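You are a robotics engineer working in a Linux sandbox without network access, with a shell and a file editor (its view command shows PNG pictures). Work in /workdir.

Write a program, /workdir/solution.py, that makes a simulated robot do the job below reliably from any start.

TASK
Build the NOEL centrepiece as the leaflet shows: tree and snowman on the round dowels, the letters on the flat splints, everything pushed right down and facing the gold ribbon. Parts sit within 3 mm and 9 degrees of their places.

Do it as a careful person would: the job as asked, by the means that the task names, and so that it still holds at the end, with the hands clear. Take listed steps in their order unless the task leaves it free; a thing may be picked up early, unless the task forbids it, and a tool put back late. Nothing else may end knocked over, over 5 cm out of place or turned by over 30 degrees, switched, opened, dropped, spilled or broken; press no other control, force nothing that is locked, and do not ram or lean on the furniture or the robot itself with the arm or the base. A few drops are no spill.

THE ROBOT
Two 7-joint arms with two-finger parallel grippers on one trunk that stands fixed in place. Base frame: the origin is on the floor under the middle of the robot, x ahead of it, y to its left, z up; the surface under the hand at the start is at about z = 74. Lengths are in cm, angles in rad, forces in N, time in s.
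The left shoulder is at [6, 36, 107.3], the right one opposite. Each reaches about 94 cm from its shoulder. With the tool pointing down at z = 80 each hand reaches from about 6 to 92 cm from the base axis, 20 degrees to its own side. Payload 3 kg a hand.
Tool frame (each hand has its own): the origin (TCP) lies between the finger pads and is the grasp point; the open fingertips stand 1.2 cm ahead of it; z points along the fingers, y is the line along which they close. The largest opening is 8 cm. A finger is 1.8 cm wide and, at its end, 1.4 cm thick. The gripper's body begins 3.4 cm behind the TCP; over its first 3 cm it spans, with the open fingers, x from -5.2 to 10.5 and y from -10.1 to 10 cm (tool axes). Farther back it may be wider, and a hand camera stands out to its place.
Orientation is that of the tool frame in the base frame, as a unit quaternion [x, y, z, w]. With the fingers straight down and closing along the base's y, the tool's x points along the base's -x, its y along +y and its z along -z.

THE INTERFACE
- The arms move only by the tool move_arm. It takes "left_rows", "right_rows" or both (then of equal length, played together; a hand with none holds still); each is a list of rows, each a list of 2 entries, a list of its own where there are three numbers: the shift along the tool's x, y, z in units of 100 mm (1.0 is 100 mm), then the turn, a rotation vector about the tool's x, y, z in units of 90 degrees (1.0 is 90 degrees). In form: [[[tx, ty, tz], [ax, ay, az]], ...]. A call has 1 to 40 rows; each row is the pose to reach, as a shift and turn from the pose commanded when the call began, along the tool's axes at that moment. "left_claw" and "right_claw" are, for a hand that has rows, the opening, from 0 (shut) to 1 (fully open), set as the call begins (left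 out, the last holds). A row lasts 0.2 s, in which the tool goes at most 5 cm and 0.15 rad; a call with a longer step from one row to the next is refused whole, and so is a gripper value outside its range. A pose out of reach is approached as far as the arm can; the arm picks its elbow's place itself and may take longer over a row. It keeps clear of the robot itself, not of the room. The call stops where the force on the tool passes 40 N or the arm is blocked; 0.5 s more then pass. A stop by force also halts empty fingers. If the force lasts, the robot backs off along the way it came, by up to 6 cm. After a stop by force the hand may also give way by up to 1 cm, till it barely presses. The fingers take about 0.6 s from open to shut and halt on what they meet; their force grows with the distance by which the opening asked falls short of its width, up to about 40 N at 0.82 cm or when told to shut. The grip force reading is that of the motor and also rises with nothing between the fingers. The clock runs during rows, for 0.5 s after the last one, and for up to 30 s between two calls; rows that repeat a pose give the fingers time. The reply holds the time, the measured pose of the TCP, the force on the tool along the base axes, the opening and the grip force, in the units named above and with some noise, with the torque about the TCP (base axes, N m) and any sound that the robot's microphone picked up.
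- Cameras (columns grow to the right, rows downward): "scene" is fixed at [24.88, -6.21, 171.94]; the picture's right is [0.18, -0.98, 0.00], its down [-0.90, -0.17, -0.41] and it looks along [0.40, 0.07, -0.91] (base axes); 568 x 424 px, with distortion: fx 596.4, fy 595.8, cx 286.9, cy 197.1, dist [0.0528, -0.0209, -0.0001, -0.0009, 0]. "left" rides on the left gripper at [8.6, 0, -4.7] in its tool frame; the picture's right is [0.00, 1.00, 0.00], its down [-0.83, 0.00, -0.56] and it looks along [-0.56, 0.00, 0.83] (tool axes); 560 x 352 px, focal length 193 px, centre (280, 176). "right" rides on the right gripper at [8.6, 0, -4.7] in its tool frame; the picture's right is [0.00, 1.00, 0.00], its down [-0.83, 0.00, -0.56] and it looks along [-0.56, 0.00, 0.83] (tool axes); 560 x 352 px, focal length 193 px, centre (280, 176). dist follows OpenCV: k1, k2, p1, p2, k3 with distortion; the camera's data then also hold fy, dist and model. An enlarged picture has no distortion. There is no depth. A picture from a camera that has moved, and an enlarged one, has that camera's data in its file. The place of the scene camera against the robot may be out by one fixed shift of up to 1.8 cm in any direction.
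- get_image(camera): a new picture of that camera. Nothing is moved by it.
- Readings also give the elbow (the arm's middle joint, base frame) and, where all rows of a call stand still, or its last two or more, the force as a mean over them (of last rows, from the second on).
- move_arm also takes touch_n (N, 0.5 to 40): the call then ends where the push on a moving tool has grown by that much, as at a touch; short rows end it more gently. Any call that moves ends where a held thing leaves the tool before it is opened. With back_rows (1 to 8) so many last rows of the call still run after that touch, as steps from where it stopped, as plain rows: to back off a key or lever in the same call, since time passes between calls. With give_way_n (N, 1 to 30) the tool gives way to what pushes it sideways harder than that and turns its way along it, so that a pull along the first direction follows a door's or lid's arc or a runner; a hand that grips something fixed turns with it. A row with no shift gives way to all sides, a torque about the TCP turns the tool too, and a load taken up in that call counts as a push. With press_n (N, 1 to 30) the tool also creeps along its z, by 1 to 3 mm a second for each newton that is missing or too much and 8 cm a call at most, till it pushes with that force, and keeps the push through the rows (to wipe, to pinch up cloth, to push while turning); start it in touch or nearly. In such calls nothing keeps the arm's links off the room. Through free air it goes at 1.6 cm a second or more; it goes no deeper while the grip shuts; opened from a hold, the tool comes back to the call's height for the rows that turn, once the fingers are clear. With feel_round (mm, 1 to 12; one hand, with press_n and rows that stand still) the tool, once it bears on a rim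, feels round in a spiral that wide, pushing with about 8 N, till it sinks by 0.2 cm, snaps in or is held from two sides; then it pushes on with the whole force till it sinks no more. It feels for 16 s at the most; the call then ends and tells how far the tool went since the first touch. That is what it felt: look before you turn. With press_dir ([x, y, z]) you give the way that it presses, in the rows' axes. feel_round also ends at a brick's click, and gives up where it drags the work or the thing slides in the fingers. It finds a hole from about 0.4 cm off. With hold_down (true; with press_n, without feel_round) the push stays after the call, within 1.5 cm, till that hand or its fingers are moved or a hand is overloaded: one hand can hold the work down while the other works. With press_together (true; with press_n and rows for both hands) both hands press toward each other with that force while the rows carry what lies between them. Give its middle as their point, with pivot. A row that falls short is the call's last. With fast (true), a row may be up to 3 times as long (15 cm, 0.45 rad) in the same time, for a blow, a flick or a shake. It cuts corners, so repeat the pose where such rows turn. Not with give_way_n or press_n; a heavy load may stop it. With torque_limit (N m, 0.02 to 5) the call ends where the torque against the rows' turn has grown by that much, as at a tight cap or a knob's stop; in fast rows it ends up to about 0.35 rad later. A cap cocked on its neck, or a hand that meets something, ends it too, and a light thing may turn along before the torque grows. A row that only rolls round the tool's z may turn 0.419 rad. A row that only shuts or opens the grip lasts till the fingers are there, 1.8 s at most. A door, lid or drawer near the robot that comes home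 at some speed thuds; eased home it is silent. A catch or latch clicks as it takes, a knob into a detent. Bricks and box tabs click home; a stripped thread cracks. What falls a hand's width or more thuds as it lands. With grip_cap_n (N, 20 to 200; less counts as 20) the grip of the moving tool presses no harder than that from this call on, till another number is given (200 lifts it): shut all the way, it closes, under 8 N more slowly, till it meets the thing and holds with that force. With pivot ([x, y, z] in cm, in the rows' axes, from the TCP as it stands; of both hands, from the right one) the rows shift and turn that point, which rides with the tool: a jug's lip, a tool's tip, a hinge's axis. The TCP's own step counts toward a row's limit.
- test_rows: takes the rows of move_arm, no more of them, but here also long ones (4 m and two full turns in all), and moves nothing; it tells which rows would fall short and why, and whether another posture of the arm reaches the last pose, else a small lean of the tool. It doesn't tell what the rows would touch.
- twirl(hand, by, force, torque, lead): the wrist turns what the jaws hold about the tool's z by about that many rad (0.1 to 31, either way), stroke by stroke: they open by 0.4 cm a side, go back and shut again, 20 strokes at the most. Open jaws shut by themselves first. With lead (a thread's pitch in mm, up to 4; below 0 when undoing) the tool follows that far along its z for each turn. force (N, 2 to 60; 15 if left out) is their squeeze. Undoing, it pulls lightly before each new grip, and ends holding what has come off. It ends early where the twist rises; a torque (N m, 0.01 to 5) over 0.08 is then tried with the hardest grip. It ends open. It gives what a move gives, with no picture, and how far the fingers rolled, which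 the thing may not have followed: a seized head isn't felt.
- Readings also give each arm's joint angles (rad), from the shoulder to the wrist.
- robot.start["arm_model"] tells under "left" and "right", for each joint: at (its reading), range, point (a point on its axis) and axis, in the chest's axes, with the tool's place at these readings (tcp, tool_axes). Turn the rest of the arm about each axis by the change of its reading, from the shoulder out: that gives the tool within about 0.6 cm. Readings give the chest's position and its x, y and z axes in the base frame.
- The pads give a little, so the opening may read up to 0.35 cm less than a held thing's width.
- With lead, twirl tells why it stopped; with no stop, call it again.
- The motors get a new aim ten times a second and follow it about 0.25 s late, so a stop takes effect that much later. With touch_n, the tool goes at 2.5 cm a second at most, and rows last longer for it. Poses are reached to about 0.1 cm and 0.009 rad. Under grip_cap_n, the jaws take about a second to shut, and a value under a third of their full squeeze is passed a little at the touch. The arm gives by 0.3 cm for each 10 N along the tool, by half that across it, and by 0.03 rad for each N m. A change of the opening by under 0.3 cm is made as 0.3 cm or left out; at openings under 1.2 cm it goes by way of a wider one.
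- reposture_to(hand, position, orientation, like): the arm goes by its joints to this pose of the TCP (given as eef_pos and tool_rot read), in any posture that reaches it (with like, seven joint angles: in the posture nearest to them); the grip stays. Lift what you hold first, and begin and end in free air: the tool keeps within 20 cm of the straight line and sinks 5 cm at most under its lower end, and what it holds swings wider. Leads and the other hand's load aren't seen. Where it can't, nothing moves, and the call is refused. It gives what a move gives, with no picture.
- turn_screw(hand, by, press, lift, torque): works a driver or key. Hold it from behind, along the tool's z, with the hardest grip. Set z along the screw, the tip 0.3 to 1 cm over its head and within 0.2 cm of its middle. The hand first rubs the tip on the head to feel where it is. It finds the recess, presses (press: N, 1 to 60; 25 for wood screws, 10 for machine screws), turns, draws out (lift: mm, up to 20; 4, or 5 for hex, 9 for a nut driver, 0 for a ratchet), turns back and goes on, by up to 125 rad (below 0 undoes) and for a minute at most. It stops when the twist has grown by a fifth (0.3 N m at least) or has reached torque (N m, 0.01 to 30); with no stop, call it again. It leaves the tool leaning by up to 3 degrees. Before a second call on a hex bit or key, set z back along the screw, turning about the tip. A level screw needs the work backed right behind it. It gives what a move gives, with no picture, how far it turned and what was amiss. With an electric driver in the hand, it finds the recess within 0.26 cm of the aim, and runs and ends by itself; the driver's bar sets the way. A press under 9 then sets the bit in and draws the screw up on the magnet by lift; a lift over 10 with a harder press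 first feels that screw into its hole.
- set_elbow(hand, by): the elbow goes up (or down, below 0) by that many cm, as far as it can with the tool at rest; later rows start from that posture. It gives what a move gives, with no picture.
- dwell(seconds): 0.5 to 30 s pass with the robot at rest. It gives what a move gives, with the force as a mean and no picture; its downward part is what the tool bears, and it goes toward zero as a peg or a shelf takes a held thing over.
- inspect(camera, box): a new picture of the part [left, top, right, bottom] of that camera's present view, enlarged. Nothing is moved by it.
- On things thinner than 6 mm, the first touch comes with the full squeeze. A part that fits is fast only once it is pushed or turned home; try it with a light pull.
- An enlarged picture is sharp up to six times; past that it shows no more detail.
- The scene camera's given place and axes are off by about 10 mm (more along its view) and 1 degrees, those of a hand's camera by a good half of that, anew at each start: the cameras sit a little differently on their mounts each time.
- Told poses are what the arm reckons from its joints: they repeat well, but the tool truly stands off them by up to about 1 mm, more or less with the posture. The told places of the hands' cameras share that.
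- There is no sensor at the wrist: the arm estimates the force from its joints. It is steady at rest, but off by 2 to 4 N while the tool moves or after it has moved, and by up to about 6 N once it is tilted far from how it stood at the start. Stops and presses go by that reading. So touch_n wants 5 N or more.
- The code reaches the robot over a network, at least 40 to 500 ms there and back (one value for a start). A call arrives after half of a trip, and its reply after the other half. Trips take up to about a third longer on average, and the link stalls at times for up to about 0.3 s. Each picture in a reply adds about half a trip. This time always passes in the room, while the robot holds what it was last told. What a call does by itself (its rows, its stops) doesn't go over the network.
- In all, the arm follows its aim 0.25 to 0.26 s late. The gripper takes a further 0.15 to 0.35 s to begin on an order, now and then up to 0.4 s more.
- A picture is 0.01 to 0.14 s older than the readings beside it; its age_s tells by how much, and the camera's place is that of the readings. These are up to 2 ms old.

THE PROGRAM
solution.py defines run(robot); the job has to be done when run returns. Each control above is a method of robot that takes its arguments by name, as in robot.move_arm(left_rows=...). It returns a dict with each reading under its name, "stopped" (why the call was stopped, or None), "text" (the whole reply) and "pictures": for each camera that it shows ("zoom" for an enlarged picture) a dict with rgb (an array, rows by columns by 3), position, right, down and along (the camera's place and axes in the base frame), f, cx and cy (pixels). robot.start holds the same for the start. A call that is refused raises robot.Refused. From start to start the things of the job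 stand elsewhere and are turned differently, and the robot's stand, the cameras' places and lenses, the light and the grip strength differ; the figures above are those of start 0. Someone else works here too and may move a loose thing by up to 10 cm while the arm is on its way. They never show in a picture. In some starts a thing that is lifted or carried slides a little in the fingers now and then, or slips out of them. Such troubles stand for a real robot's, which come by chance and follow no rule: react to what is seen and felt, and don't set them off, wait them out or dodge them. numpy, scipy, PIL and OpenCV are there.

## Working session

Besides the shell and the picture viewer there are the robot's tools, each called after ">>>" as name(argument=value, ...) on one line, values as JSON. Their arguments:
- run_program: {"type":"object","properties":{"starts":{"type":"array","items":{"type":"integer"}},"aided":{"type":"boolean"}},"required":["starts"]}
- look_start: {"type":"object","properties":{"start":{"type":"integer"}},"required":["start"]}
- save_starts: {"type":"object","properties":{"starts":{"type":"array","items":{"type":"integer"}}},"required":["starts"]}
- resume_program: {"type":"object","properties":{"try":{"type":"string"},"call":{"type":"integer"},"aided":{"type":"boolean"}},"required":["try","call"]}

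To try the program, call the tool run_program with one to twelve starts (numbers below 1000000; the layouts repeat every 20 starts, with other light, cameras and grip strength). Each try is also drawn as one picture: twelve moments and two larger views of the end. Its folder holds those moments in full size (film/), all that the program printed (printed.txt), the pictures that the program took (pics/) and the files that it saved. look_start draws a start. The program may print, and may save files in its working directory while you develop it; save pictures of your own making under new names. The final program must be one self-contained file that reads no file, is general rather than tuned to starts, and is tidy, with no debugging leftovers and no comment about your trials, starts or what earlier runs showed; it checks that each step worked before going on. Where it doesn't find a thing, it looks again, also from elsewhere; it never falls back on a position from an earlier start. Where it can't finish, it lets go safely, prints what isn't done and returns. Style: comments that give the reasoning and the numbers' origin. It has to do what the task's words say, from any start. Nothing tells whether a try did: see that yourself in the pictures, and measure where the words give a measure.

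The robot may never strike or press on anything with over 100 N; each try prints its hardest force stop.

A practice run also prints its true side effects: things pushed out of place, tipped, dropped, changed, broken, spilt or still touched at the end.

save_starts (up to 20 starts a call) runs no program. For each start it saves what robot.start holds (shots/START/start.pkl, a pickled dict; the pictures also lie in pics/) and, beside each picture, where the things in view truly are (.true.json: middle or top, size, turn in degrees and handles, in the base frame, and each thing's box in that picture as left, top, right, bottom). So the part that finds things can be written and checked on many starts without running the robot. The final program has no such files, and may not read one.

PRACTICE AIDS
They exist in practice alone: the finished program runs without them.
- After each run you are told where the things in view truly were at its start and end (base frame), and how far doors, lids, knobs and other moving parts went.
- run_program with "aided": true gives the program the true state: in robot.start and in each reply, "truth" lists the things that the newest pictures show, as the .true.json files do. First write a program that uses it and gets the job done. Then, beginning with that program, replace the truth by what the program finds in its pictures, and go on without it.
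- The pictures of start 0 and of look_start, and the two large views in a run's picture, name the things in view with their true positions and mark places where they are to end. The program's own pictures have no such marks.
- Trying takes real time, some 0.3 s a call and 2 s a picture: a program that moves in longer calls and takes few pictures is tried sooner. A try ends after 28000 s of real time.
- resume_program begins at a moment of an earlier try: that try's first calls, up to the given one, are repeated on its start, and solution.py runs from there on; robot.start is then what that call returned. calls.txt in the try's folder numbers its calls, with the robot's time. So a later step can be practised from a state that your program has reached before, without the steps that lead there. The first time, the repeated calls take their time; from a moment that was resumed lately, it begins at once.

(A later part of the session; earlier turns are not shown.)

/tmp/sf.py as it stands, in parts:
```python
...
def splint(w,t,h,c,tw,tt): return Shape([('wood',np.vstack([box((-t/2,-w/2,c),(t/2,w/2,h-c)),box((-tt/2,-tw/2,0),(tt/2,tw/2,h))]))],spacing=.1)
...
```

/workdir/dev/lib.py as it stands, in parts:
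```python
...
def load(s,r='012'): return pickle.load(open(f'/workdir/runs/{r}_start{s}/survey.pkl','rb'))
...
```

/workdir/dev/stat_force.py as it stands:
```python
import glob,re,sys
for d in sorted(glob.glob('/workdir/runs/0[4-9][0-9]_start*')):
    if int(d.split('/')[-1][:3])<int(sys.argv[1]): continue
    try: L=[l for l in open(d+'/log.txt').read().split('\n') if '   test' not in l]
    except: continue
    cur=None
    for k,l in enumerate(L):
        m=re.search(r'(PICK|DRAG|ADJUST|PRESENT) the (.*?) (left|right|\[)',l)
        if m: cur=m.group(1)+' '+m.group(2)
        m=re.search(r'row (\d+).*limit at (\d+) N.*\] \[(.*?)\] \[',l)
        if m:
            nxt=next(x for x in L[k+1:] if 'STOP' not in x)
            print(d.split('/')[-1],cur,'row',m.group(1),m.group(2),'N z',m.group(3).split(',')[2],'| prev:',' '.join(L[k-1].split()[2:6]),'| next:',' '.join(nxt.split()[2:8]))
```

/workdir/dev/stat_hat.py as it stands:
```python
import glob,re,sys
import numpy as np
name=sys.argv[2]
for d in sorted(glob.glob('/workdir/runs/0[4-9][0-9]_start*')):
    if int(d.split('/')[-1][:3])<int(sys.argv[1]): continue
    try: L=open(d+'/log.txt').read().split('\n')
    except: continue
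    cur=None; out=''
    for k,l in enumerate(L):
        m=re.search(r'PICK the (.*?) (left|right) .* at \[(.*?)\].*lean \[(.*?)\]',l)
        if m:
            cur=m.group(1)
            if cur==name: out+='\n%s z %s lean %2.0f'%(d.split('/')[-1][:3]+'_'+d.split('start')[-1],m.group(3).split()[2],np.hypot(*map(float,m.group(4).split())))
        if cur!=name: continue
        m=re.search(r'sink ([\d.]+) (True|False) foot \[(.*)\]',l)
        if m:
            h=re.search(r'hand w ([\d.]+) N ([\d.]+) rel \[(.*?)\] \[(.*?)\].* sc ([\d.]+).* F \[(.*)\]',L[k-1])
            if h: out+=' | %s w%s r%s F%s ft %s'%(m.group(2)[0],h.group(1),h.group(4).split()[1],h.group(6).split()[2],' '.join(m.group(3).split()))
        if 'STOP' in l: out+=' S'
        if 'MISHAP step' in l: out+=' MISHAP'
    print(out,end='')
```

```bash
cd /workdir; cat dev/src/c_view.py; grep -n -A12 "^SPLINT\b\|^DOWEL\b\|SPLINT_RACK\|DOWEL_RACK" dev/src/b_yparts.py | head -50
```

```text
# ---------------------------------------------------------------- pictures


class View:
    """A hand camera's picture with the camera's pose."""

    def __init__(self, data, arm):
        told = pose(data["position"], np.array([data["right"], data["down"], data["along"]]).T)
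        self.tool = squared(told @ inverse(MOUNT))
        self.camera = self.tool @ arm.mount
        self.f, self.middle = data["f"], np.array([data["cx"], data["cy"]])
        self.rgb = data["rgb"]
        self.height, self.width = self.rgb.shape[:2]
        self.opening, self.load, self.gains = arm.width, arm.load, arm.gains
        self.maps = {}  # of one paint at a time, as they are big

    def project(self, points):
        seen = (np.asarray(points) - self.camera[:3, 3]) @ self.camera[:3, :3]
        return self.f * seen[..., :2] / np.maximum(seen[..., 2:], 0.5) + self.middle

    def scale(self, points):
        """Pixels per cm at points."""
        return self.f / np.maximum((points - self.camera[:3, 3]) @ self.camera[:3, 2], 0.5)

    def inside(self, pixels, border=1):
        return ((pixels >= border) & (pixels <= (self.width - 1 - border, self.height - 1 - border))).all(-1)

    def cut(self, pixels, margin):
        """The part of this view round some pixels, and its corner in the whole."""
        low, high = (np.clip(bound, 0, (self.width - 1, self.height - 1)).astype(int)
                     for bound in (pixels.min(0) - margin, pixels.max(0) + margin))
        part = copy.copy(self)
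        part.rgb, part.middle = self.rgb[low[1]:high[1] + 1, low[0]:high[0] + 1], self.middle - low
        part.height, part.width = part.rgb.shape[:2]
        return part, low

    def colours(self, blur):
        """The picture with the plinth's white as (1, 1, 1), blurred by that many pixels."""
        return cv2.GaussianBlur(cv2.transform(np.float32(self.rgb), np.diag(self.gains)), (0, 0), max(blur, 0.7))

    def paint_maps(self, paint):
        """Where the paint shows, and where its edges run for each of eight directions of their
        normals. These are smeared by 3 pixels, about a cell of the search."""
        if paint not in self.maps:
            colours = self.colours(1)
            painted = likeness(colours, list(PAINTS).index(paint))
            dx, dy = (cv2.Sobel(colours, -1, *order, scale=0.25) for order in ((1, 0), (0, 1)))
            xx, xy, yy = (dx * dx).sum(2), (dx * dy).sum(2), (dy * dy).sum(2)
            contrast = np.sqrt(xx + yy) / (colours.max(2) + 0.15)
            strength = contrast / (contrast + 0.06) * (contrast > 0.025) * cv2.dilate(painted, np.ones((5, 5)))
            direction = np.arctan2(2 * xy, xx - yy)  # twice the normal's angle
            edges = (strength * np.maximum(np.cos(direction - k * np.pi / 4), 0) ** 2 for k in range(8))
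            edges = [cv2.blur(cv2.dilate(np.uint8(255 * edge), np.ones((5, 5))), (7, 7)) for edge in edges]
            self.maps = {paint: (np.uint8(255 * painted), np.array(edges))}
        return self.maps[paint]

    def nearest(self, points):
        """Row and column indexes of the pixels that show the points."""
        pixels = (self.project(points) + 0.5).astype(np.int32)
        return np.clip(pixels[..., 1], 0, self.height - 1), np.clip(pixels[..., 0], 0, self.width - 1)


def sample(image, pixels):
    """Bilinear lookup of an array of pixel places."""
    flat = np.asarray(pixels, np.float32).reshape(-1, 2)
    padded = np.pad(flat, ((0, -len(flat) % 1024), (0, 0))).reshape(-1, 1024, 2)
    values = cv2.remap(image, padded, None, cv2.INTER_LINEAR, borderMode=cv2.BORDER_REPLICATE)
    return values.reshape(-1, *image.shape[2:])[:len(flat)].reshape(*pixels.shape[:-1], *image.shape[2:])


def stitch(quarters):
    """One picture from four. Each has its own exposure, so they are evened out at the seams."""
    def beside(left, right):
        ratio = np.median((right[:, 0].sum(1) + 1) / (left[:, -1].sum(1) + 1)) ** 0.5
        return np.hstack([left * ratio, right / ratio]).astype(np.float32)

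    upper, lower = (beside(*pair).swapaxes(0, 1) for pair in np.float32(quarters).reshape(2, 2, *quarters[0].shape))
    whole = beside(upper, lower).swapaxes(0, 1)
    return np.ascontiguousarray(whole.clip(0, 255).round(), np.uint8)


def likeness(colours, paints):
    """From 0 to 1, how well colours fit paints (indexes into PAINTS)."""
    logs = np.log(colours + 0.03)
    traits = np.stack([logs[..., 0] - logs[..., 1], logs[..., 2] - logs[..., 1], colours.max(-1)], -1)
    margin = np.minimum(traits - PAINT_BOXES[paints, 0], PAINT_BOXES[paints, 1] - traits)
    return np.clip(1 + margin / np.float32((0.15, 0.15, 0.1)), 0, 1).prod(-1)


# ---------------------------------------------------------------- fitting a shape to pictures


def outline(shape, placed, view, others=()):
    """The edge samples of a shape that a view shows: their indexes, which are creases, their
    places, pixels and outward normals in the picture. Others are (shape, pose) pairs that may hide it."""
    eye = view.camera[:3, 3]
    index, crease = shape.visible(apply(np.linalg.inv(placed), eye))
    points = apply(placed, shape.points[index])
    pixels = view.project(points)
    keep = view.inside(pixels, 4)
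    middle = apply(placed, shape.middle) - eye
    for other, where in others:
        apart = np.linalg.norm(np.cross(unit(middle), apply(where, other.middle) - eye))
        if apart < shape.radius + other.radius:
            back = inverse(where)
            keep &= ~other.hides(apply(back, eye), apply(back @ placed, shape.lifted[index]))
    index, crease, points, pixels = index[keep], crease[keep], points[keep], pixels[keep]
    along = view.project(points + 0.01 * shape.tangents[index] @ placed[:3, :3].T) - pixels
    normals = along[:, ::-1] * (1, -1) / np.maximum(np.linalg.norm(along, axis=1), 1e-9)[:, None]
    out = view.project(points + 0.01 * shape.outward[index] @ placed[:3, :3].T) - pixels
    return index, crease, points, pixels, normals * np.where(np.sum(out * normals, 1) < 0, -1, 1)[:, None]


def find_edges(view, pixels, normals, paints, crease, reach):
    """For each sample, the offset in pixels to the best edge within reach (pixels) along its
    normal that has the sample's paint on its inner side, and how sure that edge is (0 to 1)."""
    step = max(reach / 8, 0.75)
    count = max(int(np.ceil(reach / step)), 3)
    lines = pixels[:, None] + normals[:, None] * step * np.arange(-count - 4, count + 5)[:, None]
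    aside = (normals[:, ::-1] * (1, -1))[:, None] * 1.5 * step
    part, corner = view.cut(pixels, (count + 9) * step)
    strips = sample(part.colours(0.8 * step), np.stack([lines - aside, lines, lines + aside]) - corner)
    colours = strips.mean(0)
    fits = likeness(colours, paints[:, None])
    slope = np.linalg.norm(colours[:, 4:-2] - colours[:, 2:-4], axis=2)
    before, peak, after = slope[:, :-2], slope[:, 1:-1], slope[:, 2:]
    inner, outer = np.maximum(fits[:, :-8], fits[:, 2:-6]), fits[:, 8:]
    grain = 1.3 * np.percentile(np.linalg.norm(strips[0] - strips[2], axis=2), 25)  # along an edge, little else changes
    contrast = np.maximum(peak - grain, 0) / (colours[:, 4:-4].max(2) + 0.15)
    sure = np.clip((contrast - 0.005) / 0.035, 0, 1) * inner * ((peak >= before) & (peak > after))
    sure *= np.where(crease[:, None], outer, 1)
    places = np.arange(-count, count + 1)
    merit = sure * np.minimum(contrast, 0.3) ** 0.5 * np.where(crease[:, None], 1, 1 - 0.6 * outer)
    best = np.argmax(merit * np.exp(-(places / count) ** 2), 1)
    before, peak, after, sure = (a[np.arange(len(best)), best] for a in (before, peak, after, sure))
    fraction = np.clip(0.5 * (after - before) / np.maximum(2 * peak - before - after, 1e-6), -0.5, 0.5)
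    return (places[best] + fraction) * step, sure


def squashed(view, factor):
    """Foam in the grip shows scaled along the closing line: that map of space."""
    return view.tool @ np.diag([1, factor, 1, 1]) @ inverse(view.tool)


def fit(shape, guess, views, others=(), reaches=(0.4, 0.25, 0.12, 0.08), spread=(1, 1, 1, 0.5, 0.5, 0.5),
        axes=np.eye(3), pivot=None, squash=(1, 1e-4), slack=0.06):
    """Moves a shape from a guessed pose until its edges lie on those in the views, searching
    within each of the reaches (cm) in turn. The guess is trusted to the spread: shifts of the pivot
    along, and turns about, the axes. Squash is the guess and spread of a held part's scaling.
    Each view may be out of place by the slack, as the arm's error changes with its posture.
    Returns the pose, the share of the edges that were found (0 to 1), and their length in cm."""
    pivot = shape.middle if pivot is None else pivot
    spread = np.r_[spread, squash[1], [slack] * 3 * len(views)]
    basis = linalg.block_diag(axes, axes, np.eye(len(spread) - 6)) * spread
    total, placed = np.zeros(len(spread)), guess  # the total is in spreads
    for reach in (*reaches, None):
        rows, misses, weights, found, seen = [], [], [], 0, 0
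        centre, changes = apply(placed, pivot), basis @ total
        for view, column in zip(views, itertools.count(7, 3)):
            warp = pose(changes[column:column + 3]) @ squashed(view, squash[0] + changes[6])
            index, crease, points, pixels, normals = outline(shape, warp @ placed, view, [*others, *in_the_way(view, shape)])
            if len(index) < 4:
                continue
            scale = view.scale(points)
            offsets, sure = find_edges(view, pixels, normals, shape.paints[index], crease,
                                       (reach or 0.08) * np.median(scale))
            # The direction in space in which a sample has to move to cross its edge fastest.
            across = np.c_[normals, -np.sum(normals * (pixels - view.middle), 1) / view.f] @ view.camera[:3, :3].T
            pulled, closing, plain = across @ warp[:3, :3], view.tool[:3, 1], apply(placed, shape.points[index])
            rows.append(np.zeros((len(index), len(spread))))
            rows[-1][:, :6] = np.c_[pulled, np.cross(plain - centre, pulled)]
            rows[-1][:, 6] = (across @ closing) * ((plain - view.tool[:3, 3]) @ closing)
            rows[-1][:, column:column + 3] = across
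            misses.append(offsets / scale)
            lengths = shape.lengths[index] * np.where(crease, 0.5, 1)
            # An edge is good to 0.2 mm and half a pixel; each cm of it counts as one measurement.
            noise = np.hypot(0.02, 0.5 / scale)
            weights.append(np.c_[sure * lengths / noise ** 2, np.hypot(1.5 * noise, 0.3 * (reach or 0))])
            found += np.sum(sure * lengths * np.exp(-(misses[-1] / noise / 2.2) ** 2))
            seen += lengths.sum()
        if not rows:
            return guess, 0, 0
        if reach is None:
            return squared(placed), found / seen, seen
        rows, misses, (weights, widths) = np.vstack(rows) @ basis, np.concatenate(misses), np.vstack(weights).T
        step = np.zeros(len(spread))
        for widening in (3, 2, 1.3, 1, 1):
            robust = weights / (1 + ((misses - rows @ step) / (widening * widths)) ** 2) ** 2
            step = np.linalg.solve(rows.T * robust @ rows + np.eye(len(step)), rows.T * robust @ misses - total)
        total += step
        change = basis @ step
        placed = pose(centre + change[:3], turn(change[3:6])) @ pose(-centre) @ placed
48:DOWEL = Shape([("wood", lathe([(0.135, 0), (0.3, 0.35), (0.3, 10.55), (0.135, 10.9)], 16))])
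49:SPLINT = Shape([("wood", np.vstack([box((-0.15, -0.4, 0.25), (0.15, 0.4, 2.95)),
50-                                    box((-0.063, -0.24, 0), (0.063, 0.24, 3.2))]))], spacing=0.1)
51-TIERS = [tier_shape(*radii) for radii in ((2.8, 1.7), (2.3, 1.2), (1.8, 0.7), (1.3, 0.6))]
52-STAR = star_shape()
53-BODY = ball_shape(2.5, 2.25, [("red", 0, elevation, 0.2) for elevation in (0.45, 0.09, -0.25)])
54-HEAD = ball_shape(1.95, 1.75, [("black", bearing, 0.29, 0.17) for bearing in (-0.38, 0.38)],
55-                  [("orange", lathe([(0.27, 1.8), (0.05, 2.92)], 12) @ turn(EY * -np.pi / 2).T + EZ * 1.75)])
56-HAT = Shape([("black", lathe([(1.7, 0), (1.7, 0.24)])), ("red", lathe([(1.11, 0.24), (1.11, 0.73)])),
57-             ("black", lathe([(1.11, 0.73), (1.11, 2.1)]))], bands=[("red", 1.11, 0.25, 0.73)])
58-# The N's slot is under its left leg, the others' in their middles.
59-LETTER_N = letter_shape([bar(-0.75, 0.75, 0, 6.2), bar(2.85, 4.35, 0, 6.2),
60-                         [(-0.75, 6.2), (0.75, 6.2), (4.35, 0), (2.85, 0)]])
61-LETTER_O = letter_o()
--
66:DOWEL_RACK = Shape([("wood", box((-1.3, -3.3, 0), (1.3, 3.3, 2.4)))])
67:SPLINT_RACK = Shape([("wood", box((-1.3, -5.2, 0), (1.3, 5.2, 1.4)))])
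68-# The leaflet leans back on its props; its frame lies under the middle of its lower edge.
69-LEAFLET = Shape([("cream", np.array([(x, y, z) for x, z in ((0, 0.4), (15.3, 26.9), (19.3, 0), (0.7, 0))
70-                                     for y in (-21, 21)]))], spacing=0.8)
```

```bash
cd /workdir/dev; cat lib.py | head -60; cat > stat_splint2.py <<'E'
import sys,re,glob,pickle,numpy as np
np.set_printoptions(precision=2,suppress=True,linewidth=200)
for d in sorted(glob.glob('/workdir/runs/05[4-9]*')):
    out=[]
    for f in sorted(glob.glob(d+'/ov/*_refit_*splint.pkl')):
        S=pickle.load(open(f,'rb')); fr=S['frame']; py=round(fr[1,3]/5)*5
        ys=py+np.array([31.8,29.2,26.6,24.0]); 
        m=lambda X:(X@[0,0,1.6,1])[:3]
        g,x=m(S['guess']),m(S['X']); y=ys[np.abs(ys-g[1]).argmin()]
        if abs(g[1]-y)>1: continue
        v=S['views'][0]; los=x-v['camera'][:3,3]; los/=np.linalg.norm(los)
        out.append('%s g%+.2f x%+.2f z%+.2f los%+.1f%+.1f'%(f.split('_')[-2],g[1]-y,x[1]-y,x[2]-76.5,los[1],los[2]))
    if out: print(d[-11:],'fr%+.2f'%(fr[1,3]-py),' | '.join(out[:6]))
E
python3 stat_splint2.py
```

```text
import sys,glob,pickle
G={}
for f in sorted(glob.glob('/workdir/dev/src/*.py')): exec(compile(open(f).read(),f,'exec'),globals())
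np.set_printoptions(precision=3,suppress=True,linewidth=200)
class FakeArm:
    def __init__(s,mount,width=8,gains=None): s.mount=mount; s.width=width; s.load=None; s.gains=np.ones(3) if gains is None else gains
def mkview(d,mount,gains=None):
    cam=d['tool']@MOUNT
    return View(dict(position=cam[:3,3],right=cam[:3,0],down=cam[:3,1],along=cam[:3,2],f=d['f'],cx=d['middle'][0],cy=d['middle'][1],rgb=d['rgb']),FakeArm(mount,d['opening'],gains))
STARTS=(0,2,4,7,10,11,15,19)
def load(s,r='012'): return pickle.load(open(f'/workdir/runs/{r}_start{s}/survey.pkl','rb'))
KIT={p.name:p for p in kit()}
def view_of(d):
    rgb=cv2.imdecode(d['jpg'],1)
    v=View.__new__(View); v.tool,v.camera,v.f,v.middle,v.rgb,v.opening,v.gains=d['tool'],d['camera'],d['f'],d['middle'],rgb,d['opening'],d['gains']
    v.height,v.width=rgb.shape[:2]; v.maps={}
    v.load=d['load'] and Load(KIT[d['load'][0]],None,d['load'][1])
    return v
def ov(f):
    d=pickle.load(open(f,'rb')); b=Bench(d['frame']); T={t.name:t for t in b.things}
    if 'others' in d:
        for n,p in d['others']: T[n].pose=p
        d['part']=T[d['thing']]
    else:
        for t,p in zip(b.things,d['poses']): t.pose=p
        for t,p in zip(b.parts,d['done']): t.done=p
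    d['views']=[view_of(v) for v in d['views']]; d['bench']=b; d['T']=T
    return d
def draw(shape,placed,view,others=(),warp=np.eye(4),img=None):
    if img is None: img=np.ascontiguousarray(np.uint8(np.clip(view.rgb,0,255)))
    index,crease,points,pixels,normals=outline(shape,warp@placed,view,[*others,*in_the_way(view,shape)])
    if len(index)<2: return img
    off,sure=find_edges(view,pixels,normals,shape.paints[index],crease,0.08*np.median(view.scale(points)))
    for p,s in zip(pixels,sure):
        cv2.circle(img,tuple(int(round(x)) for x in p*16),24,(0,255,255) if s>0.5 else (255,0,255),-1,cv2.LINE_AA,4)
    return img
def sheet(ims,cols,out='/tmp/m.png',scale=1):
    H=max(i.shape[0] for i in ims); W=max(i.shape[1] for i in ims)
    ims=[np.pad(i,((0,H-i.shape[0]),(0,W-i.shape[1]),(0,0))) for i in ims]
    ims+=[ims[0]*0]*(-len(ims)%cols)
    m=np.vstack([np.hstack(ims[k:k+cols]) for k in range(0,len(ims),cols)])
    cv2.imwrite(out,cv2.resize(m,None,fx=scale,fy=scale,interpolation=cv2.INTER_AREA)[...,::-1])
054_start89 fr-0.04 O g-0.03 x-0.10 z-0.07 los-0.4-0.9 | O g-0.10 x-0.13 z-0.07 los-0.7-0.8 | N g-0.03 x-0.06 z-0.04 los-0.7-0.7 | N g-0.06 x-0.06 z-0.04 los-1.0-0.3 | E g-0.03 x-0.08 z-0.05 los-0.7-0.7 | E g-0.08 x-0.13 z-0.02 los-1.0-0.3
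054_start90 fr+0.05 O g+0.05 x-0.08 z-0.11 los-0.5-0.9 | O g-0.08 x-0.12 z-0.11 los-0.7-0.7 | N g+0.06 x-0.19 z-0.08 los-0.8-0.7 | N g-0.19 x-0.22 z-0.06 los-1.0-0.2 | E g+0.03 x-0.20 z-0.12 los-0.8-0.7 | E g-0.20 x-0.28 z-0.11 los-1.0-0.2
054_start91 fr+0.01 O g+0.04 x+0.05 z-0.02 los-0.5-0.9 | O g+0.05 x+0.11 z-0.02 los-0.7-0.7 | N g+0.05 x-0.18 z+0.05 los-0.8-0.6 | N g-0.18 x-0.17 z+0.05 los-1.0-0.2 | E g+0.05 x+0.16 z+0.00 los-0.8-0.6 | E g+0.16 x+0.13 z+0.02 los-1.0-0.2
054_start92 fr-0.06 O g+0.01 x-0.12 z-0.20 los-0.5-0.9 | O g-0.12 x-0.16 z-0.19 los-0.7-0.7 | N g+0.02 x-0.20 z-0.17 los-0.8-0.6 | N g-0.20 x-0.20 z-0.17 los-1.0-0.2 | E g+0.02 x-0.17 z-0.16 los-0.8-0.6 | E g-0.17 x-0.20 z-0.13 los-1.0-0.2
054_start93 fr-0.01 O g+0.01 x-0.05 z-0.03 los-0.4-0.9 | O g-0.05 x-0.09 z-0.03 los-0.7-0.8 | N g+0.00 x-0.17 z-0.04 los-0.8-0.6 | N g-0.17 x-0.22 z-0.00 los-1.0-0.2 | E g+0.01 x-0.17 z-0.04 los-0.8-0.6 | E g-0.17 x-0.24 z+0.00 los-1.0-0.3
054_start94 fr+0.09 O g+0.02 x+0.00 z+0.06 los-0.5-0.9 | O g+0.00 x-0.00 z+0.06 los-0.7-0.7 | N g+0.01 x+0.03 z+0.06 los-0.8-0.6 | N g+0.03 x+0.02 z+0.07 los-1.0-0.2 | E g+0.01 x-0.00 z+0.07 los-0.8-0.6 | E g-0.00 x+0.00 z+0.06 los-1.0-0.2
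054_start95 fr+0.06 O g+0.06 x+0.00 z-0.13 los-0.5-0.9 | O g+0.00 x-0.02 z-0.13 los-0.7-0.7 | N g+0.07 x-0.00 z-0.12 los-0.8-0.6 | N g-0.00 x-0.01 z-0.11 los-1.0-0.2 | E g+0.07 x-0.03 z-0.14 los-0.8-0.6 | E g-0.03 x-0.04 z-0.13 los-1.0-0.2
054_start96 fr+0.03 O g+0.03 x-0.08 z-0.23 los-0.5-0.9 | O g-0.08 x-0.10 z-0.22 los-0.7-0.7 | N g+0.02 x+0.27 z-0.23 los-0.8-0.6 | N g+0.27 x+0.25 z-0.20 los-1.0-0.2 | E g+0.02 x+0.30 z-0.21 los-0.8-0.7 | E g+0.30 x+0.27 z-0.18 los-1.0-0.2
57_start100 fr-0.01 O g+0.01 x-0.10 z-0.13 los-0.5-0.9 | O g-0.10 x-0.14 z-0.13 los-0.7-0.7 | N g+0.01 x+0.28 z-0.14 los-0.8-0.6 | N g+0.28 x+0.24 z-0.12 los-1.0-0.2 | E g+0.01 x+0.27 z-0.14 los-0.8-0.7 | E g+0.27 x+0.24 z-0.11 los-1.0-0.2
57_start101 fr+0.01 O g+0.04 x+0.06 z-0.07 los+0.5-0.9 | O g+0.06 x+0.14 z-0.05 los+0.9-0.4 | N g+0.05 x-0.07 z-0.07 los-0.2-1.0 | N g+0.05 x-0.10 z-0.06 los-0.5-0.8 | E g+0.05 x-0.03 z-0.08 los-0.2-1.0 | E g+0.05 x-0.10 z-0.07 los-0.5-0.8
57_start102 fr-0.03 O g+0.01 x-0.14 z-0.22 los-0.5-0.9 | O g-0.14 x-0.20 z-0.22 los-0.7-0.7 | N g+0.02 x-0.24 z-0.17 los-0.8-0.6 | N g-0.24 x-0.20 z-0.16 los-1.0-0.2 | E g+0.02 x-0.23 z-0.18 los-0.8-0.6 | E g-0.23 x-0.24 z-0.15 los-1.0-0.2
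57_start103 fr-0.00 O g-0.05 x+0.01 z-0.01 los-0.4-0.9 | O g+0.01 x+0.04 z-0.02 los-0.7-0.7 | N g-0.03 x-0.04 z-0.02 los-0.7-0.7 | N g-0.04 x-0.03 z-0.02 los-1.0-0.2 | E g-0.01 x-0.07 z-0.01 los-0.8-0.7 | E g-0.07 x-0.03 z-0.01 los-1.0-0.2
57_start104 fr+0.02 O g+0.00 x-0.14 z-0.23 los-0.4-0.9 | O g-0.14 x-0.23 z-0.22 los-0.6-0.8 | N g-0.00 x-0.30 z-0.21 los-0.7-0.7 | N g-0.30 x-0.41 z-0.17 los-0.9-0.3 | E g-0.01 x-0.28 z-0.21 los-0.7-0.7 | E g-0.28 x-0.41 z-0.17 los-0.9-0.3
057_start97 fr-0.02 O g-0.00 x-0.03 z-0.15 los-0.5-0.9 | O g-0.03 x-0.06 z-0.14 los-0.7-0.7 | N g+0.00 x-0.02 z-0.10 los-0.8-0.7 | N g-0.02 x-0.01 z-0.11 los-1.0-0.2 | E g+0.01 x-0.01 z-0.10 los-0.8-0.7 | E g-0.01 x+0.01 z-0.11 los-1.0-0.3
057_start98 fr-0.08 O g+0.07 x-0.07 z-0.18 los-0.5-0.9 | O g-0.07 x-0.12 z-0.18 los-0.7-0.7 | N g+0.06 x-0.06 z-0.18 los-0.8-0.6 | N g-0.06 x-0.06 z-0.15 los-1.0-0.2 | E g+0.06 x-0.07 z-0.17 los-0.8-0.6 | E g-0.07 x-0.06 z-0.15 los-1.0-0.2
057_start99 fr-0.01 O g+0.00 x+0.21 z-0.20 los+0.6-0.8 | O g+0.21 x+0.55 z-0.14 los+0.9-0.4 | O g+0.11 x+0.11 z-0.02 los-0.5-0.9 | O g+0.11 x-0.07 z-0.00 los-0.7-0.7 | N g+0.03 x+0.27 z-0.19 los+0.8-0.6 | N g+0.27 x+0.40 z-0.14 los+1.0-0.3
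```

```bash
cd /workdir/dev; cat > t.py <<'E'
import sys,re,glob,pickle,numpy as np
np.set_printoptions(precision=2,suppress=True,linewidth=200)
for d in sorted(glob.glob('/workdir/runs/05[4-9]*')):
    try: S=pickle.load(open(d+'/state_00.pkl','rb'))
    except Exception: continue
    P=S['poses']; fr=S['frame']
    print(d[-11:],'frame z %+.2f'%(fr[2,3]-77.7),'racks',[round(p[2,3]-74.9,2) for p in P[1:3]],'dowels',[round(p[2,3]-74.9,2) for p in P[3:5]],'splints',[round(p[2,3]-74.9,2) for p in P[13:17]],'letters',[round(p[2,3]-74.9,2) for p in P[17:21]])
E
python3 t.py; sed -n 1,47p src/b_yparts.py
```

```text
054_start89 frame z -0.04 racks [np.float64(-0.11), np.float64(-0.08)] dowels [np.float64(-0.12), np.float64(-0.1)] splints [np.float64(-0.08), np.float64(-0.05), np.float64(-0.06), np.float64(-0.05)] letters [np.float64(-0.07), np.float64(-0.07), np.float64(-0.09), np.float64(-0.1)]
054_start90 frame z -0.08 racks [np.float64(-0.13), np.float64(-0.14)] dowels [np.float64(-0.12), np.float64(-0.11)] splints [np.float64(-0.12), np.float64(-0.1), np.float64(-0.14), np.float64(-0.13)] letters [np.float64(-0.18), np.float64(-0.16), np.float64(-0.18), np.float64(-0.22)]
054_start91 frame z -0.09 racks [np.float64(-0.13), np.float64(-0.02)] dowels [np.float64(-0.15), np.float64(-0.14)] splints [np.float64(-0.02), np.float64(0.03), np.float64(0.01), np.float64(0.03)] letters [np.float64(-0.11), np.float64(-0.07), np.float64(-0.19), np.float64(-0.11)]
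054_start92 frame z -0.08 racks [np.float64(-0.18), np.float64(-0.21)] dowels [np.float64(-0.2), np.float64(-0.21)] splints [np.float64(-0.2), np.float64(-0.19), np.float64(-0.18), np.float64(-0.21)] letters [np.float64(-0.1), np.float64(-0.12), np.float64(-0.15), np.float64(-0.15)]
054_start93 frame z +0.00 racks [np.float64(0.0), np.float64(-0.02)] dowels [np.float64(0.04), np.float64(0.02)] splints [np.float64(-0.04), np.float64(-0.06), np.float64(-0.06), np.float64(0.04)] letters [np.float64(-0.07), np.float64(-0.04), np.float64(-0.09), np.float64(-0.11)]
054_start94 frame z +0.01 racks [np.float64(0.02), np.float64(0.03)] dowels [np.float64(-0.01), np.float64(-0.02)] splints [np.float64(0.06), np.float64(0.06), np.float64(0.06), np.float64(0.07)] letters [np.float64(-0.02), np.float64(0.01), np.float64(-0.02), np.float64(-0.03)]
054_start95 frame z -0.13 racks [np.float64(-0.16), np.float64(-0.12)] dowels [np.float64(-0.19), np.float64(-0.2)] splints [np.float64(-0.14), np.float64(-0.12), np.float64(-0.15), np.float64(-0.14)] letters [np.float64(-0.14), np.float64(-0.18), np.float64(-0.19), np.float64(-0.15)]
054_start96 frame z -0.09 racks [np.float64(-0.14), np.float64(-0.23)] dowels [np.float64(-0.16), np.float64(-0.16)] splints [np.float64(-0.23), np.float64(-0.21), np.float64(-0.18), np.float64(-0.18)] letters [np.float64(-0.09), np.float64(-0.11), np.float64(-0.1), np.float64(-0.13)]
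57_start100 frame z -0.09 racks [np.float64(-0.17), np.float64(-0.16)] dowels [np.float64(-0.17), np.float64(-0.18)] splints [np.float64(-0.13), np.float64(-0.12), np.float64(-0.12), np.float64(-0.13)] letters [np.float64(-0.05), np.float64(-0.06), np.float64(-0.06), np.float64(-0.08)]
57_start101 frame z -0.08 racks [np.float64(-0.09), np.float64(-0.11)] dowels [np.float64(-0.12), np.float64(-0.13)] splints [np.float64(-0.07), np.float64(-0.07), np.float64(-0.08), np.float64(-0.09)] letters [np.float64(-0.09), np.float64(-0.07), np.float64(-0.16), np.float64(-0.13)]
57_start102 frame z -0.02 racks [np.float64(-0.11), np.float64(-0.23)] dowels [np.float64(-0.12), np.float64(-0.12)] splints [np.float64(-0.23), np.float64(-0.19), np.float64(-0.2), np.float64(-0.2)] letters [np.float64(-0.09), np.float64(-0.15), np.float64(-0.14), np.float64(-0.11)]
57_start103 frame z -0.05 racks [np.float64(-0.14), np.float64(-0.04)] dowels [np.float64(-0.1), np.float64(-0.11)] splints [np.float64(-0.01), np.float64(-0.02), np.float64(-0.01), np.float64(-0.03)] letters [np.float64(-0.15), np.float64(-0.12), np.float64(-0.08), np.float64(-0.18)]
57_start104 frame z -0.13 racks [np.float64(-0.25), np.float64(-0.26)] dowels [np.float64(-0.17), np.float64(-0.18)] splints [np.float64(-0.23), np.float64(-0.23), np.float64(-0.23), np.float64(-0.25)] letters [np.float64(-0.29), np.float64(-0.19), np.float64(-0.23), np.float64(-0.26)]
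057_start97 frame z -0.10 racks [np.float64(-0.2), np.float64(-0.14)] dowels [np.float64(-0.2), np.float64(-0.22)] splints [np.float64(-0.15), np.float64(-0.11), np.float64(-0.1), np.float64(-0.12)] letters [np.float64(-0.16), np.float64(-0.11), np.float64(-0.15), np.float64(-0.16)]
057_start98 frame z -0.13 racks [np.float64(-0.26), np.float64(-0.15)] dowels [np.float64(-0.25), np.float64(-0.27)] splints [np.float64(-0.19), np.float64(-0.2), np.float64(-0.18), np.float64(-0.19)] letters [np.float64(-0.02), np.float64(-0.13), np.float64(-0.14), np.float64(-0.02)]
057_start99 frame z -0.02 racks [np.float64(-0.14), np.float64(-0.23)] dowels [np.float64(-0.11), np.float64(-0.12)] splints [np.float64(-0.21), np.float64(-0.21), np.float64(-0.22), np.float64(-0.17)] letters [np.float64(-0.1), np.float64(-0.03), np.float64(-0.08), np.float64(-0.07)]
# ---------------------------------------------------------------- the kit
# Sizes are as measured in close pictures of the kit. A part's frame lies in the middle of its foot, on
# its hole or slot, z up; in its place its axes are the plinth's, so its front faces -x.


def bar(left, right, low, high):
    return [(left, low), (right, low), (right, high), (left, high)]


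def letter_shape(outlines):
    return Shape([("red", prism(outline, 2.0)) for outline in outlines], [("dark", EZ * 0.05, -EZ, 0.18)])


def letter_o():
    corner = [(1.15 + 1.4 * np.cos(a), 1.7 + 1.4 * np.sin(a)) for a in np.radians((0, 30, 60, 90))]
    quarters = list(itertools.product((-1, 1), repeat=2))
    sides = [[(s * u, 3.1 + t * v) for u, v in [*corner, (1.05, 3.1)] for t in (-1, 1)] for s in (-1, 1)]
    ends = [bar(-1.15, 1.15, 0, 1.5), bar(-1.15, 1.15, 4.7, 6.2)]
    fillets = [[(s * u, 3.1 + t * v) for u, v in ((1.05, 1.6), (0.6, 1.6), (1.05, 1.15))] for s, t in quarters]
    return letter_shape(sides + ends + fillets)


def tier_shape(radius, top):
    return Shape([("green", lathe([(radius, 0), (radius, 0.72), (top, 1.93)]))],
                 [("dark", EZ * 1.83, EZ, 0.32), ("dark", EZ * 0.1, -EZ, 0.32)])


def star_shape():
    tips = [((1.9, 0.85)[k % 2] * np.sin(k * np.pi / 5), 2.6 + (1.9, 0.85)[k % 2] * np.cos(k * np.pi / 5))
            for k in range(10)]
    points = [prism([(0, 2.6), tips[k - 1], tips[k], tips[k + 1]], 1.0) for k in range(0, 10, 2)]
    foot = [lathe([(1.0, 0), (1.0, 0.18), (0.7, 0.35)], 24), lathe([(0.55, 0.2), (0.55, 1.5), (0.3, 2.0)], 24)]
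    return Shape([("gold", piece) for piece in points + foot])


def ball_shape(radius, height, beads, extras=()):
    """A ball with its middle at a height, cut flat at both ends and bored through; beads are
    (paint, bearing, elevation, radius)."""
    angles = np.linspace(-1, 1, 11) * np.arcsin(height / radius)
    marks = [("dark", EZ * (height + s * (height - 0.04)), s * EZ, 0.38) for s in (1, -1)]
    for paint, bearing, elevation, size in beads:
        out = turn(EZ * bearing) @ (-np.cos(elevation), 0, np.sin(elevation))
        marks.append((paint, EZ * height + out * (radius + 0.03), out, size))
    return Shape([("white", lathe([(radius * np.cos(a), height + radius * np.sin(a)) for a in angles], 24)), *extras],
                 marks)
```

```bash
cd /workdir; for s in 97 103; do n=$(grep -n "MISHAP step it is not in the hand" runs/057_start$s/log.txt | head -1 | cut -d: -f1); sed -n "$((n-14)),$((n+12))p" runs/057_start$s/log.txt | grep -v "  test" | cut -c1-200; echo; done; awk '/BUILD 17/{f=1} f' runs/057_start99/log.txt | grep -v "  test\|refit" | cut -c1-200 | head -48
```

```text
1164  1280    let go w 2.0 5.9 F [-0.2  0.4  3.2] foot [0.06 0.   0.03]
1179  1296   examine the N (array([0.12, 0.1 , 0.06]), 'yaw -0.6 tilt 0.1') [160] sc 0.97 seen 119
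1179  1296 == BUILD 15 the L
1180  1296 PICK the L right cost 1.36 w 1.6 open 3.0 at [0.  1.4 5.2] from [ 48.1 -24.1  77.9] yaw -28 to [42.1 -9.1 77.6] yaw -0 lean [ -0. -12.] rise 0.00 q [ 0.66  0.18  0.21  2.29 -0.06  0.67  0.9
1184  1300    refit the L True [161] sc 0.95 seen 29 d [0.04 0.05 0.07] r [ 0.   0.1 -0.3] n1
1187  1304    refit the L True [162] sc 0.97 seen 24 d [-0.02 -0.03  0.02] r [0.1 0.2 0.1] n1
1196  1316    close 1.45 True 1.5 1.4
1197  1316    hand w 1.5 N 1.4 rel [0.01 0.08 0.05] [0.1 0.  0. ] [163] sc 0.97 seen 23 n 1 z 80.42 F [0.3 0.4 0.2]
1200  1319    hand w 1.52 N 1.6 rel [-0.    0.06  0.05] [0.1 0.2 0.1] [164] sc 0.97 seen 23 n 1 z 83.37 F [-0.1 -0.3 -0.6]
1209  1325    sight [0.02 0.1  0.13] [165] sc 0.86 seen 11 d [-0.03  0.06  0.12] r [ 0.1  0.3 -0. ] n1
1212  1327    hand w 1.43 N 1.0 rel [0.31 0.15 1.35] [-0.3 -2.6  0.2] [166] sc 0.96 seen 20 n 3 z 88.25 F [-0.5  1.6  1.3]
1216  1332    hand w 1.43 N 1.2   n 0 z 86.94 F [0.1 0.6 0.4]
1216  1332   MISHAP in_hand it is not in the hand
1216  1332   MISHAP insert it is not in the hand
1216  1332   MISHAP step it is not in the hand
1219  1335 PUT AWAY
1225  1339    hand w 1.43 N 0.7 rel [0.29 0.16 1.37] [-0.4 -2.6  0.1] [167] sc 0.98 seen 25 n 1 z 83.15 F [1.8 0.1 1.1]
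1227  1343    let go w 1.43 1.1 F [ 1.8  0.9 -0.8] foot [0.   0.02 0.03]
1246  1370   study the L (array([ 48.1, -24.2,  78. ]), 'up', array([ 0., -0.,  1.]), 'yaw -28') [168] sc 0.97 seen 127 d [-0.06 -0.15  0.01] r [-0.  -0.1  0.1] n5
1247  1370 PICK the L right cost 1.36 w 1.6 open 3.0 at [0.  1.4 5.2] from [ 48.1 -24.2  78. ] yaw 152 to [42.1 -9.1 77.6] yaw 180 lean [ -0. -12.] rise 0.00 q [ 0.12  0.1   0.2   2.6  -0.04  0.45  1.
1251  1379    refit the L True [169] sc 0.94 seen 28 d [-0.03  0.02 -0.02] r [-0.1 -0.1 -0.1] n1
1254  1383    refit the L True [170] sc 0.98 seen 29 d [-0.03 -0.01 -0.04] r [-0.  -0.   0.1] n1
1263  1395    close 1.45 True 1.5 1.5
1264  1395    hand w 1.5 N 1.5 rel [-0.13 -0.05  0.04] [0.1 0.1 0. ] [171] sc 0.98 seen 23 n 1 z 80.39 F [ 1.5  0.2 -0.9]
1267  1398    hand w 1.5 N 1.8 rel [-0.13 -0.05  0.04] [0.  0.2 0.1] [172] sc 0.98 seen 23 n 1 z 83.40 F [ 0.9 -0.5 -1.4]
1276  1404    sight [0.01 0.04 0.12] [173] sc 0.91 seen 11 d [-0.01 -0.06 -0.01] r [ 0.  -0.3  0.2] n1
1279  1405    hand w 1.5 N 1.4 rel [-0.16 -0.05  0.11] [0.  0.2 0.1] [174] sc 0.96 seen 23 n 1 z 88.26 F [ 0.6  1.6 -0.2]

1270  1436    sink 1.1 True foot [-0.05  0.    0.04]
1270  1436    let go w 1.99 5.3 F [ 1.1 -1.   3.4] foot [-0.05  0.   -0.06]
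1277  1448    untwist left [-0.12 -0.64 -0.28  2.26 -0.17  1.5  -0.34]
1288  1458   examine the N (array([ 0.1 ,  0.09, -0.04]), 'yaw 0.2 tilt 0.0') [164] sc 0.95 seen 99
1288  1458 == BUILD 15 the L
1291  1464 PICK the L right cost 1.69 w 1.6 open 3.0 at [0.  1.4 5.2] from [ 62.9 -18.6  77.9] yaw 66 to [57.2 -4.1 77.7] yaw -180 lean [  0. -12.] rise 0.00 q [ 0.05 -0.67 -0.4   2.25 -0.25  1.52 -0.
1295  1468    refit the L True [165] sc 0.99 seen 28 d [0.01 0.03 0.03] r [-0.1 -0.1 -0.2] n1
1298  1472    refit the L True [166] sc 0.98 seen 29 d [-0.02  0.02 -0.  ] r [0.1 0.  0. ] n1
1307  1483    close 1.45 True 1.46 2.3
1308  1483    hand w 1.46 N 2.3 rel [ 0.1  -0.05 -0.04] [ 0.2 -0.3  0.1] [167] sc 0.98 seen 28 n 1 z 80.25 F [ 1.1 -1.5  1. ]
1313  1491    hand w 1.46 N 0.1   n 0 z 83.26 F [ 0.1 -0.5  0.2]
1313  1491   MISHAP in_hand it is not in the hand
1313  1491   MISHAP pick it is not in the hand
1313  1491   MISHAP pick it is not in the hand
1313  1491   MISHAP step it is not in the hand
1349  1522 find: missing [] found [('the L', [62.8, -18.7, 77.9], 0)] cpu 11
1361  1553   study the L (array([ 62.8, -18.7,  77.9]), 'up', array([0., 0., 1.]), 'yaw -115') [169] sc 0.96 seen 122 d [ 0.   -0.01  0.02] r [ 0.  -0.1 -0.3] n5
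1362  1553 PICK the L right cost 2.09 w 1.6 open 3.0 at [0.  1.4 5.2] from [ 62.8 -18.7  77.9] yaw 65 to [57.2 -4.1 77.7] yaw -180 lean [  0. -12.] rise 0.00 q [ 0.61  0.46 -0.27  2.04  0.2   0.67  1.
1366  1560    refit the L True [170] sc 0.99 seen 28 d [-0.02  0.04  0.01] r [-0.1 -0.1 -0.2] n1
1369  1564    refit the L True [171] sc 0.99 seen 29 d [ 0.01  0.04 -0.01] r [0.  0.  0.1] n1
1378  1575    close 1.45 True 1.46 1.6
1379  1575    hand w 1.46 N 1.6 rel [ 0.04 -0.06  0.03] [0.1 0.1 0. ] [172] sc 0.98 seen 27 n 1 z 80.35 F [ 0.3 -1.4  2.4]
1382  1579    hand w 1.48 N 1.3 rel [ 0.03 -0.05  0.04] [0.1 0.3 0.2] [173] sc 0.98 seen 27 n 1 z 83.35 F [ 0.6 -2.4  0.3]
1391  1588    sight [ 0.03 -0.01  0.01] [174] sc 0.89 seen 10 d [-0.13 -0.16 -0.03] r [ 0.1  0.2 -0.1] n1
1394  1589    hand w 1.48 N 1.7 rel [ 0.01 -0.04  0.09] [ 0.1  0.3 -0. ] [175] sc 0.96 seen 27 n 1 z 88.30 F [ 1.9 -1.4 -0.7]
1396  1591    hand w 1.48 N 1.9 rel [ 0.02 -0.04  0.09] [ 0.1  0.2 -0. ] [176] sc 0.96 seen 27 n 1 z 85.50 F [ 1.6 -2.   0.4]
1400  1596    hand w 1.48 N 1.8 rel [ 0.01 -0.04  0.06] [0.2 0.1 0.4] [177] sc 0.77 seen 22 n 50 z 83.77 F [ 0.6 -1.5  2.1]

1760  2462 == BUILD 17 the E
1763  2470    untwist right [-0.12 -0.64 -0.29  2.26 -0.17  1.5  -0.34]
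1764  2470 PICK the E left cost 1.72 w 2.0 open 3.4 at [0.  1.4 5.6] from [ 32.2 -36.4  77.9] yaw -104 to [37.2 -3.5 77.7] yaw -90 lean [-12.   0.] rise 0.00 q [-0.09 -0.64 -0.3   2.26 -0.18  1.5  -0.
1786  2505    close 1.85 True 1.94 4.8
1787  2505    hand w 1.94 N 4.8 rel [ 0.1  -0.01  0.03] [-0.1  0.2  0.1] [246] sc 0.96 seen 17 n 1 z 80.79 F [-1.1  1.5 -1. ]
1790  2509    hand w 1.94 N 5.6 rel [ 0.12 -0.01  0.05] [-0.1  0.2 -0. ] [247] sc 0.98 seen 17 n 1 z 83.71 F [-2.3  1.1 -0.5]
1792  2513    STOP row 13 (left hand): the held thing left the tool [] [41.17, -2.19, 95.21] [-1.8, 1.6, 0.7]
1799  2520    STOP row 5 (left hand): the held thing left the tool [] [33.29, -2.06, 91.32] [-2.4, 3.0, -1.9]
1801  2521    sight [-0.02  0.1   0.02] [248] sc 0.82 seen 10 d [-0.14  0.06 -0.02] r [ 0.2  0.2 -0.4] n1
1804  2523    hand w 1.88 N 2.4 rel [ 0.31 -0.01  0.45] [-0.   0.2 -0.1] [249] sc 0.93 seen 18 n 48 z 91.30 F [-2.5  4.6  0.7]
1806  2527    hand w 1.94 N 5.1 rel [ 0.33 -0.01  0.52] [-0.2 -1.3 -0.1] [250] sc 0.98 seen 11 n 1 z 86.41 F [-1.6  3.8 -1.2]
1809  2533    STOP row 10 (left hand): the held thing left the tool [] [37.28, -2.18, 84.87] [-2.2, 2.3, 0.8]
1810  2534    STOP row 3 (left hand): the held thing left the tool [] [37.38, -2.17, 84.77] [-2.9, 2.4, 0.2]
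1812  2535    hand w 1.87 N 2.7 rel [ 0.31 -0.01  0.45] [-0.   0.2 -0.1] [251] sc 0.68 seen 7 n 1 z 84.74 F [-3.2  2.4 -0.2]
1812  2535    sink 0.55 True foot [0.14 0.16 0.06]
1813  2537    STOP row 4 (left hand): the held thing left the tool [] [37.35, -2.19, 84.1] [-4.0, 1.6, -0.2]
1816  2540    hand w 1.84 N 1.4 rel [ 0.31 -0.01  0.45] [-0.   0.2 -0.1] [252] sc 0.67 seen 6 n 1 z 84.05 F [-4.   1.5 -0.6]
1816  2540    sink 1.1 True foot [0.08 0.16 0.05]
1816  2540    let go w 1.84 1.4 F [-4.   1.5 -0.6] foot [ 0.08  0.16 -0.05]
1831  2559   examine the E  [253] sc 0.20 seen 111
1831  2559   MISHAP examine it is not on its seat
1831  2559   MISHAP step it is not on its seat
1838  2573    untwist left [-0.12 -0.64 -0.28  2.26 -0.17  1.5  -0.34]
1862  2597 find: missing [] found [('the E', [37.5, -2.5, 81.8], 15)] cpu 130
1876  2654   study the E (array([37.5, -2.5, 81.9]), 'up', array([0.02, 0.26, 0.96]), 'yaw -0') [255] sc 0.87 seen 133 d [-0.05  0.01  0.07] r [-0.1  0.4  0.1] n5
1879  2666    untwist right [-0.12 -0.64 -0.29  2.26 -0.17  1.5  -0.34]
1880  2666 PICK the E right cost 1.35 w 2.0 open 3.4 at [0.  0.  5.6] from [37.5 -2.5 81.9] yaw 90 to [37.2 -3.5 77.7] yaw 90 lean [-12.   0.] rise 0.00 q [-0.12 -0.64 -0.29  2.26 -0.17  1.5  -0.34]
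1896  2691    close 1.85 True 1.92 2.2
1897  2691    hand w 1.92 N 2.2 rel [-0.03  0.02 -0.01] [ 0.   1.1 -0.2] [258] sc 0.93 seen 27 n 1 z 84.48 F [-1.1 -2.6 -2.2]
1900  2695    hand w 1.92 N 2.5 rel [-0.06  0.01  0.03] [-0.1  1.1 -0.1] [259] sc 0.92 seen 27 n 1 z 91.12 F [-1.1 -0.9 -2.7]
1909  2702    sight [ 0.05  0.05 -0.02] [260] sc 0.74 seen 8 d [ 0.07 -0.05 -0.04] r [-0.   0.1 -0.8] n1
1912  2705    hand w 1.98 N 4.2 rel [-0.06  0.01  0.07] [-0.1  0.9 -0.3] [261] sc 0.91 seen 27 n 1 z 95.05 F [ 0.1 -1.8 -2.6]
1914  2710    hand w 1.98 N 4.1 rel [-0.06  0.02  0.06] [-0.1  1.1 -0.2] [262] sc 0.85 seen 22 n 48 z 85.99 F [ 2.4 -2.7 -0.1]
1918  2717    hand w 1.98 N 4.7 rel [-0.05  0.02  0.05] [ 0.1  1.2 -0.1] [263] sc 0.88 seen 16 n 50 z 84.18 F [-0.3 -1.  -3.2]
1918  2717    sink 0.55 True foot [-0.01  0.    0.02]
1921  2721    hand w 1.96 N 4.0 rel [-0.06  0.02 -0.  ] [ 0.   1.1 -0.1] [264] sc 0.95 seen 13 n 3 z 83.60 F [-0.3  0.2 -0.7]
1921  2721    sink 1.1 True foot [-0.01 -0.05  0.12]
1921  2721    let go w 1.96 4.0 F [-0.3  0.2 -0.7] foot [-0.01 -0.05  0.02]
1936  2741   examine the E (array([ 0.05, -0.09, -0.03]), 'yaw -0.1 tilt 0.0') [265] sc 0.96 seen 89
1945  2749   examine the E (array([ 0.05, -0.09, -0.02]), 'yaw -0.2 tilt 0.0') [266] sc 0.97 seen 90
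1954  2758   examine the O (array([ 0.09, -0.02, -0.03]), 'yaw 0.1 tilt 0.0') [267] sc 0.94 seen 89
1963  2766   examine the L (array([ 0.09, -0.05, -0.04]), 'yaw -0.1 tilt 0.1') [268] sc 0.94 seen 67
1972  2775   examine the N (array([ 0.04, -0.04, -0.  ]), 'yaw 0.0 tilt 0.1') [269] sc 0.93 seen 109
1981  2784   examine the hat (array([ 0.07, -0.  , -0.01]), 'yaw -0.3 tilt 0.7') [270] sc 0.87 seen 71
2002  2813   examine the head (array([0.02, 0.01, 0.07]), 'yaw 0.0 tilt 0.5') [271] sc 0.82 seen 102
2027  2854   examine the body (array([0.02, 0.01, 0.05]), 'yaw -0.3 tilt 0.7') [272] sc 0.75 seen 112
2036  2864   examine the star (array([ 0.  , -0.01,  0.08]), 'yaw 179.3 tilt 0.1') [273] sc 0.72 seen 71
2045  2872   examine the smallest tier (array([0.04, 0.02, 0.09]), 'yaw -51.4 tilt 0.6') [274] sc 0.68 seen 22
```

```bash
cd /workdir/dev; python3 stat_hat.py 57 hat | cut -c1-220; python3 stat_force.py 57 | tail -5 | cut -c1-220; grep -h -B2 -A8 "ADJUST" ../runs/057*/log.txt | grep "ADJUST\|examine" | cut -c1-200
```

```text
057_100 z 1.7 lean  0 S | T w1.72 r-1.2 F3.1 ft 0.05 -0.01 0.05
057_101 z 1.7 lean  0 | T w1.9 r-0.1 F-0.6 ft -0.02 -0.1 0.1
057_102 z 1.7 lean 24 S | T w1.91 r-0.6 F1.8 ft -0.01 -0.08 0.05
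057_103 z 1.7 lean 24 | T w1.92 r-0.4 F3.5 ft 0.08 -0.03 0.07
057_104 z 1.4 lean  0 | T w1.94 r-0.8 F3.6 ft -0.01 -0.06 0.06
057_97 z 1.7 lean  0 | T w1.95 r-1. F1.3 ft 0.05 0.03 0.08
057_98 z 1.4 lean  0 S | T w1.89 r0. F1.9 ft 0.05 -0.01 0.08
057_99 z 1.7 lean 12 | T w1.91 r0.4 F0.8 ft -0.04 0.01 0.1
057_start103 PICK small tier row 3 40 N z  76.42 | prev: refit the small tier | next: close 2.95 True 2.93 0.5
 823   963   examine the head (array([ 0.09, -0.09,  0.02]), 'yaw 12.8 tilt 0.6') [100] sc 0.87 seen 144
 827   971 ADJUST the head right cost 1.64 w 3.9 open 5.3 at [-0.  -0.   1.8] from [63.  -2.3 83.9] yaw 13 to [63.4 -2.2 82.2] yaw 0 lean [ 0. -0.] rise 0.00
 869  1022   examine the head (array([-0.02,  0.04,  0.01]), 'yaw 0.2 tilt 0.4') [101] sc 0.86 seen 146
 611   727   examine the body (array([0.05, 0.04, 0.13]), 'yaw -74.5 tilt 0.4') [76] sc 0.84 seen 144
 612   727 ADJUST the body right cost 16.97 w 5.0 open 6.4 at [-0.  -0.   2.2] from [ 48.3 -12.2  80. ] yaw 150 to [ 48.3 -12.3  77.6] yaw -135 lean [ 34. -34.] rise 0.00
 655   805   examine the body (array([0.07, 0.09, 0.13]), 'yaw 0.1 tilt 0.3') [77] sc 0.82 seen 154
```

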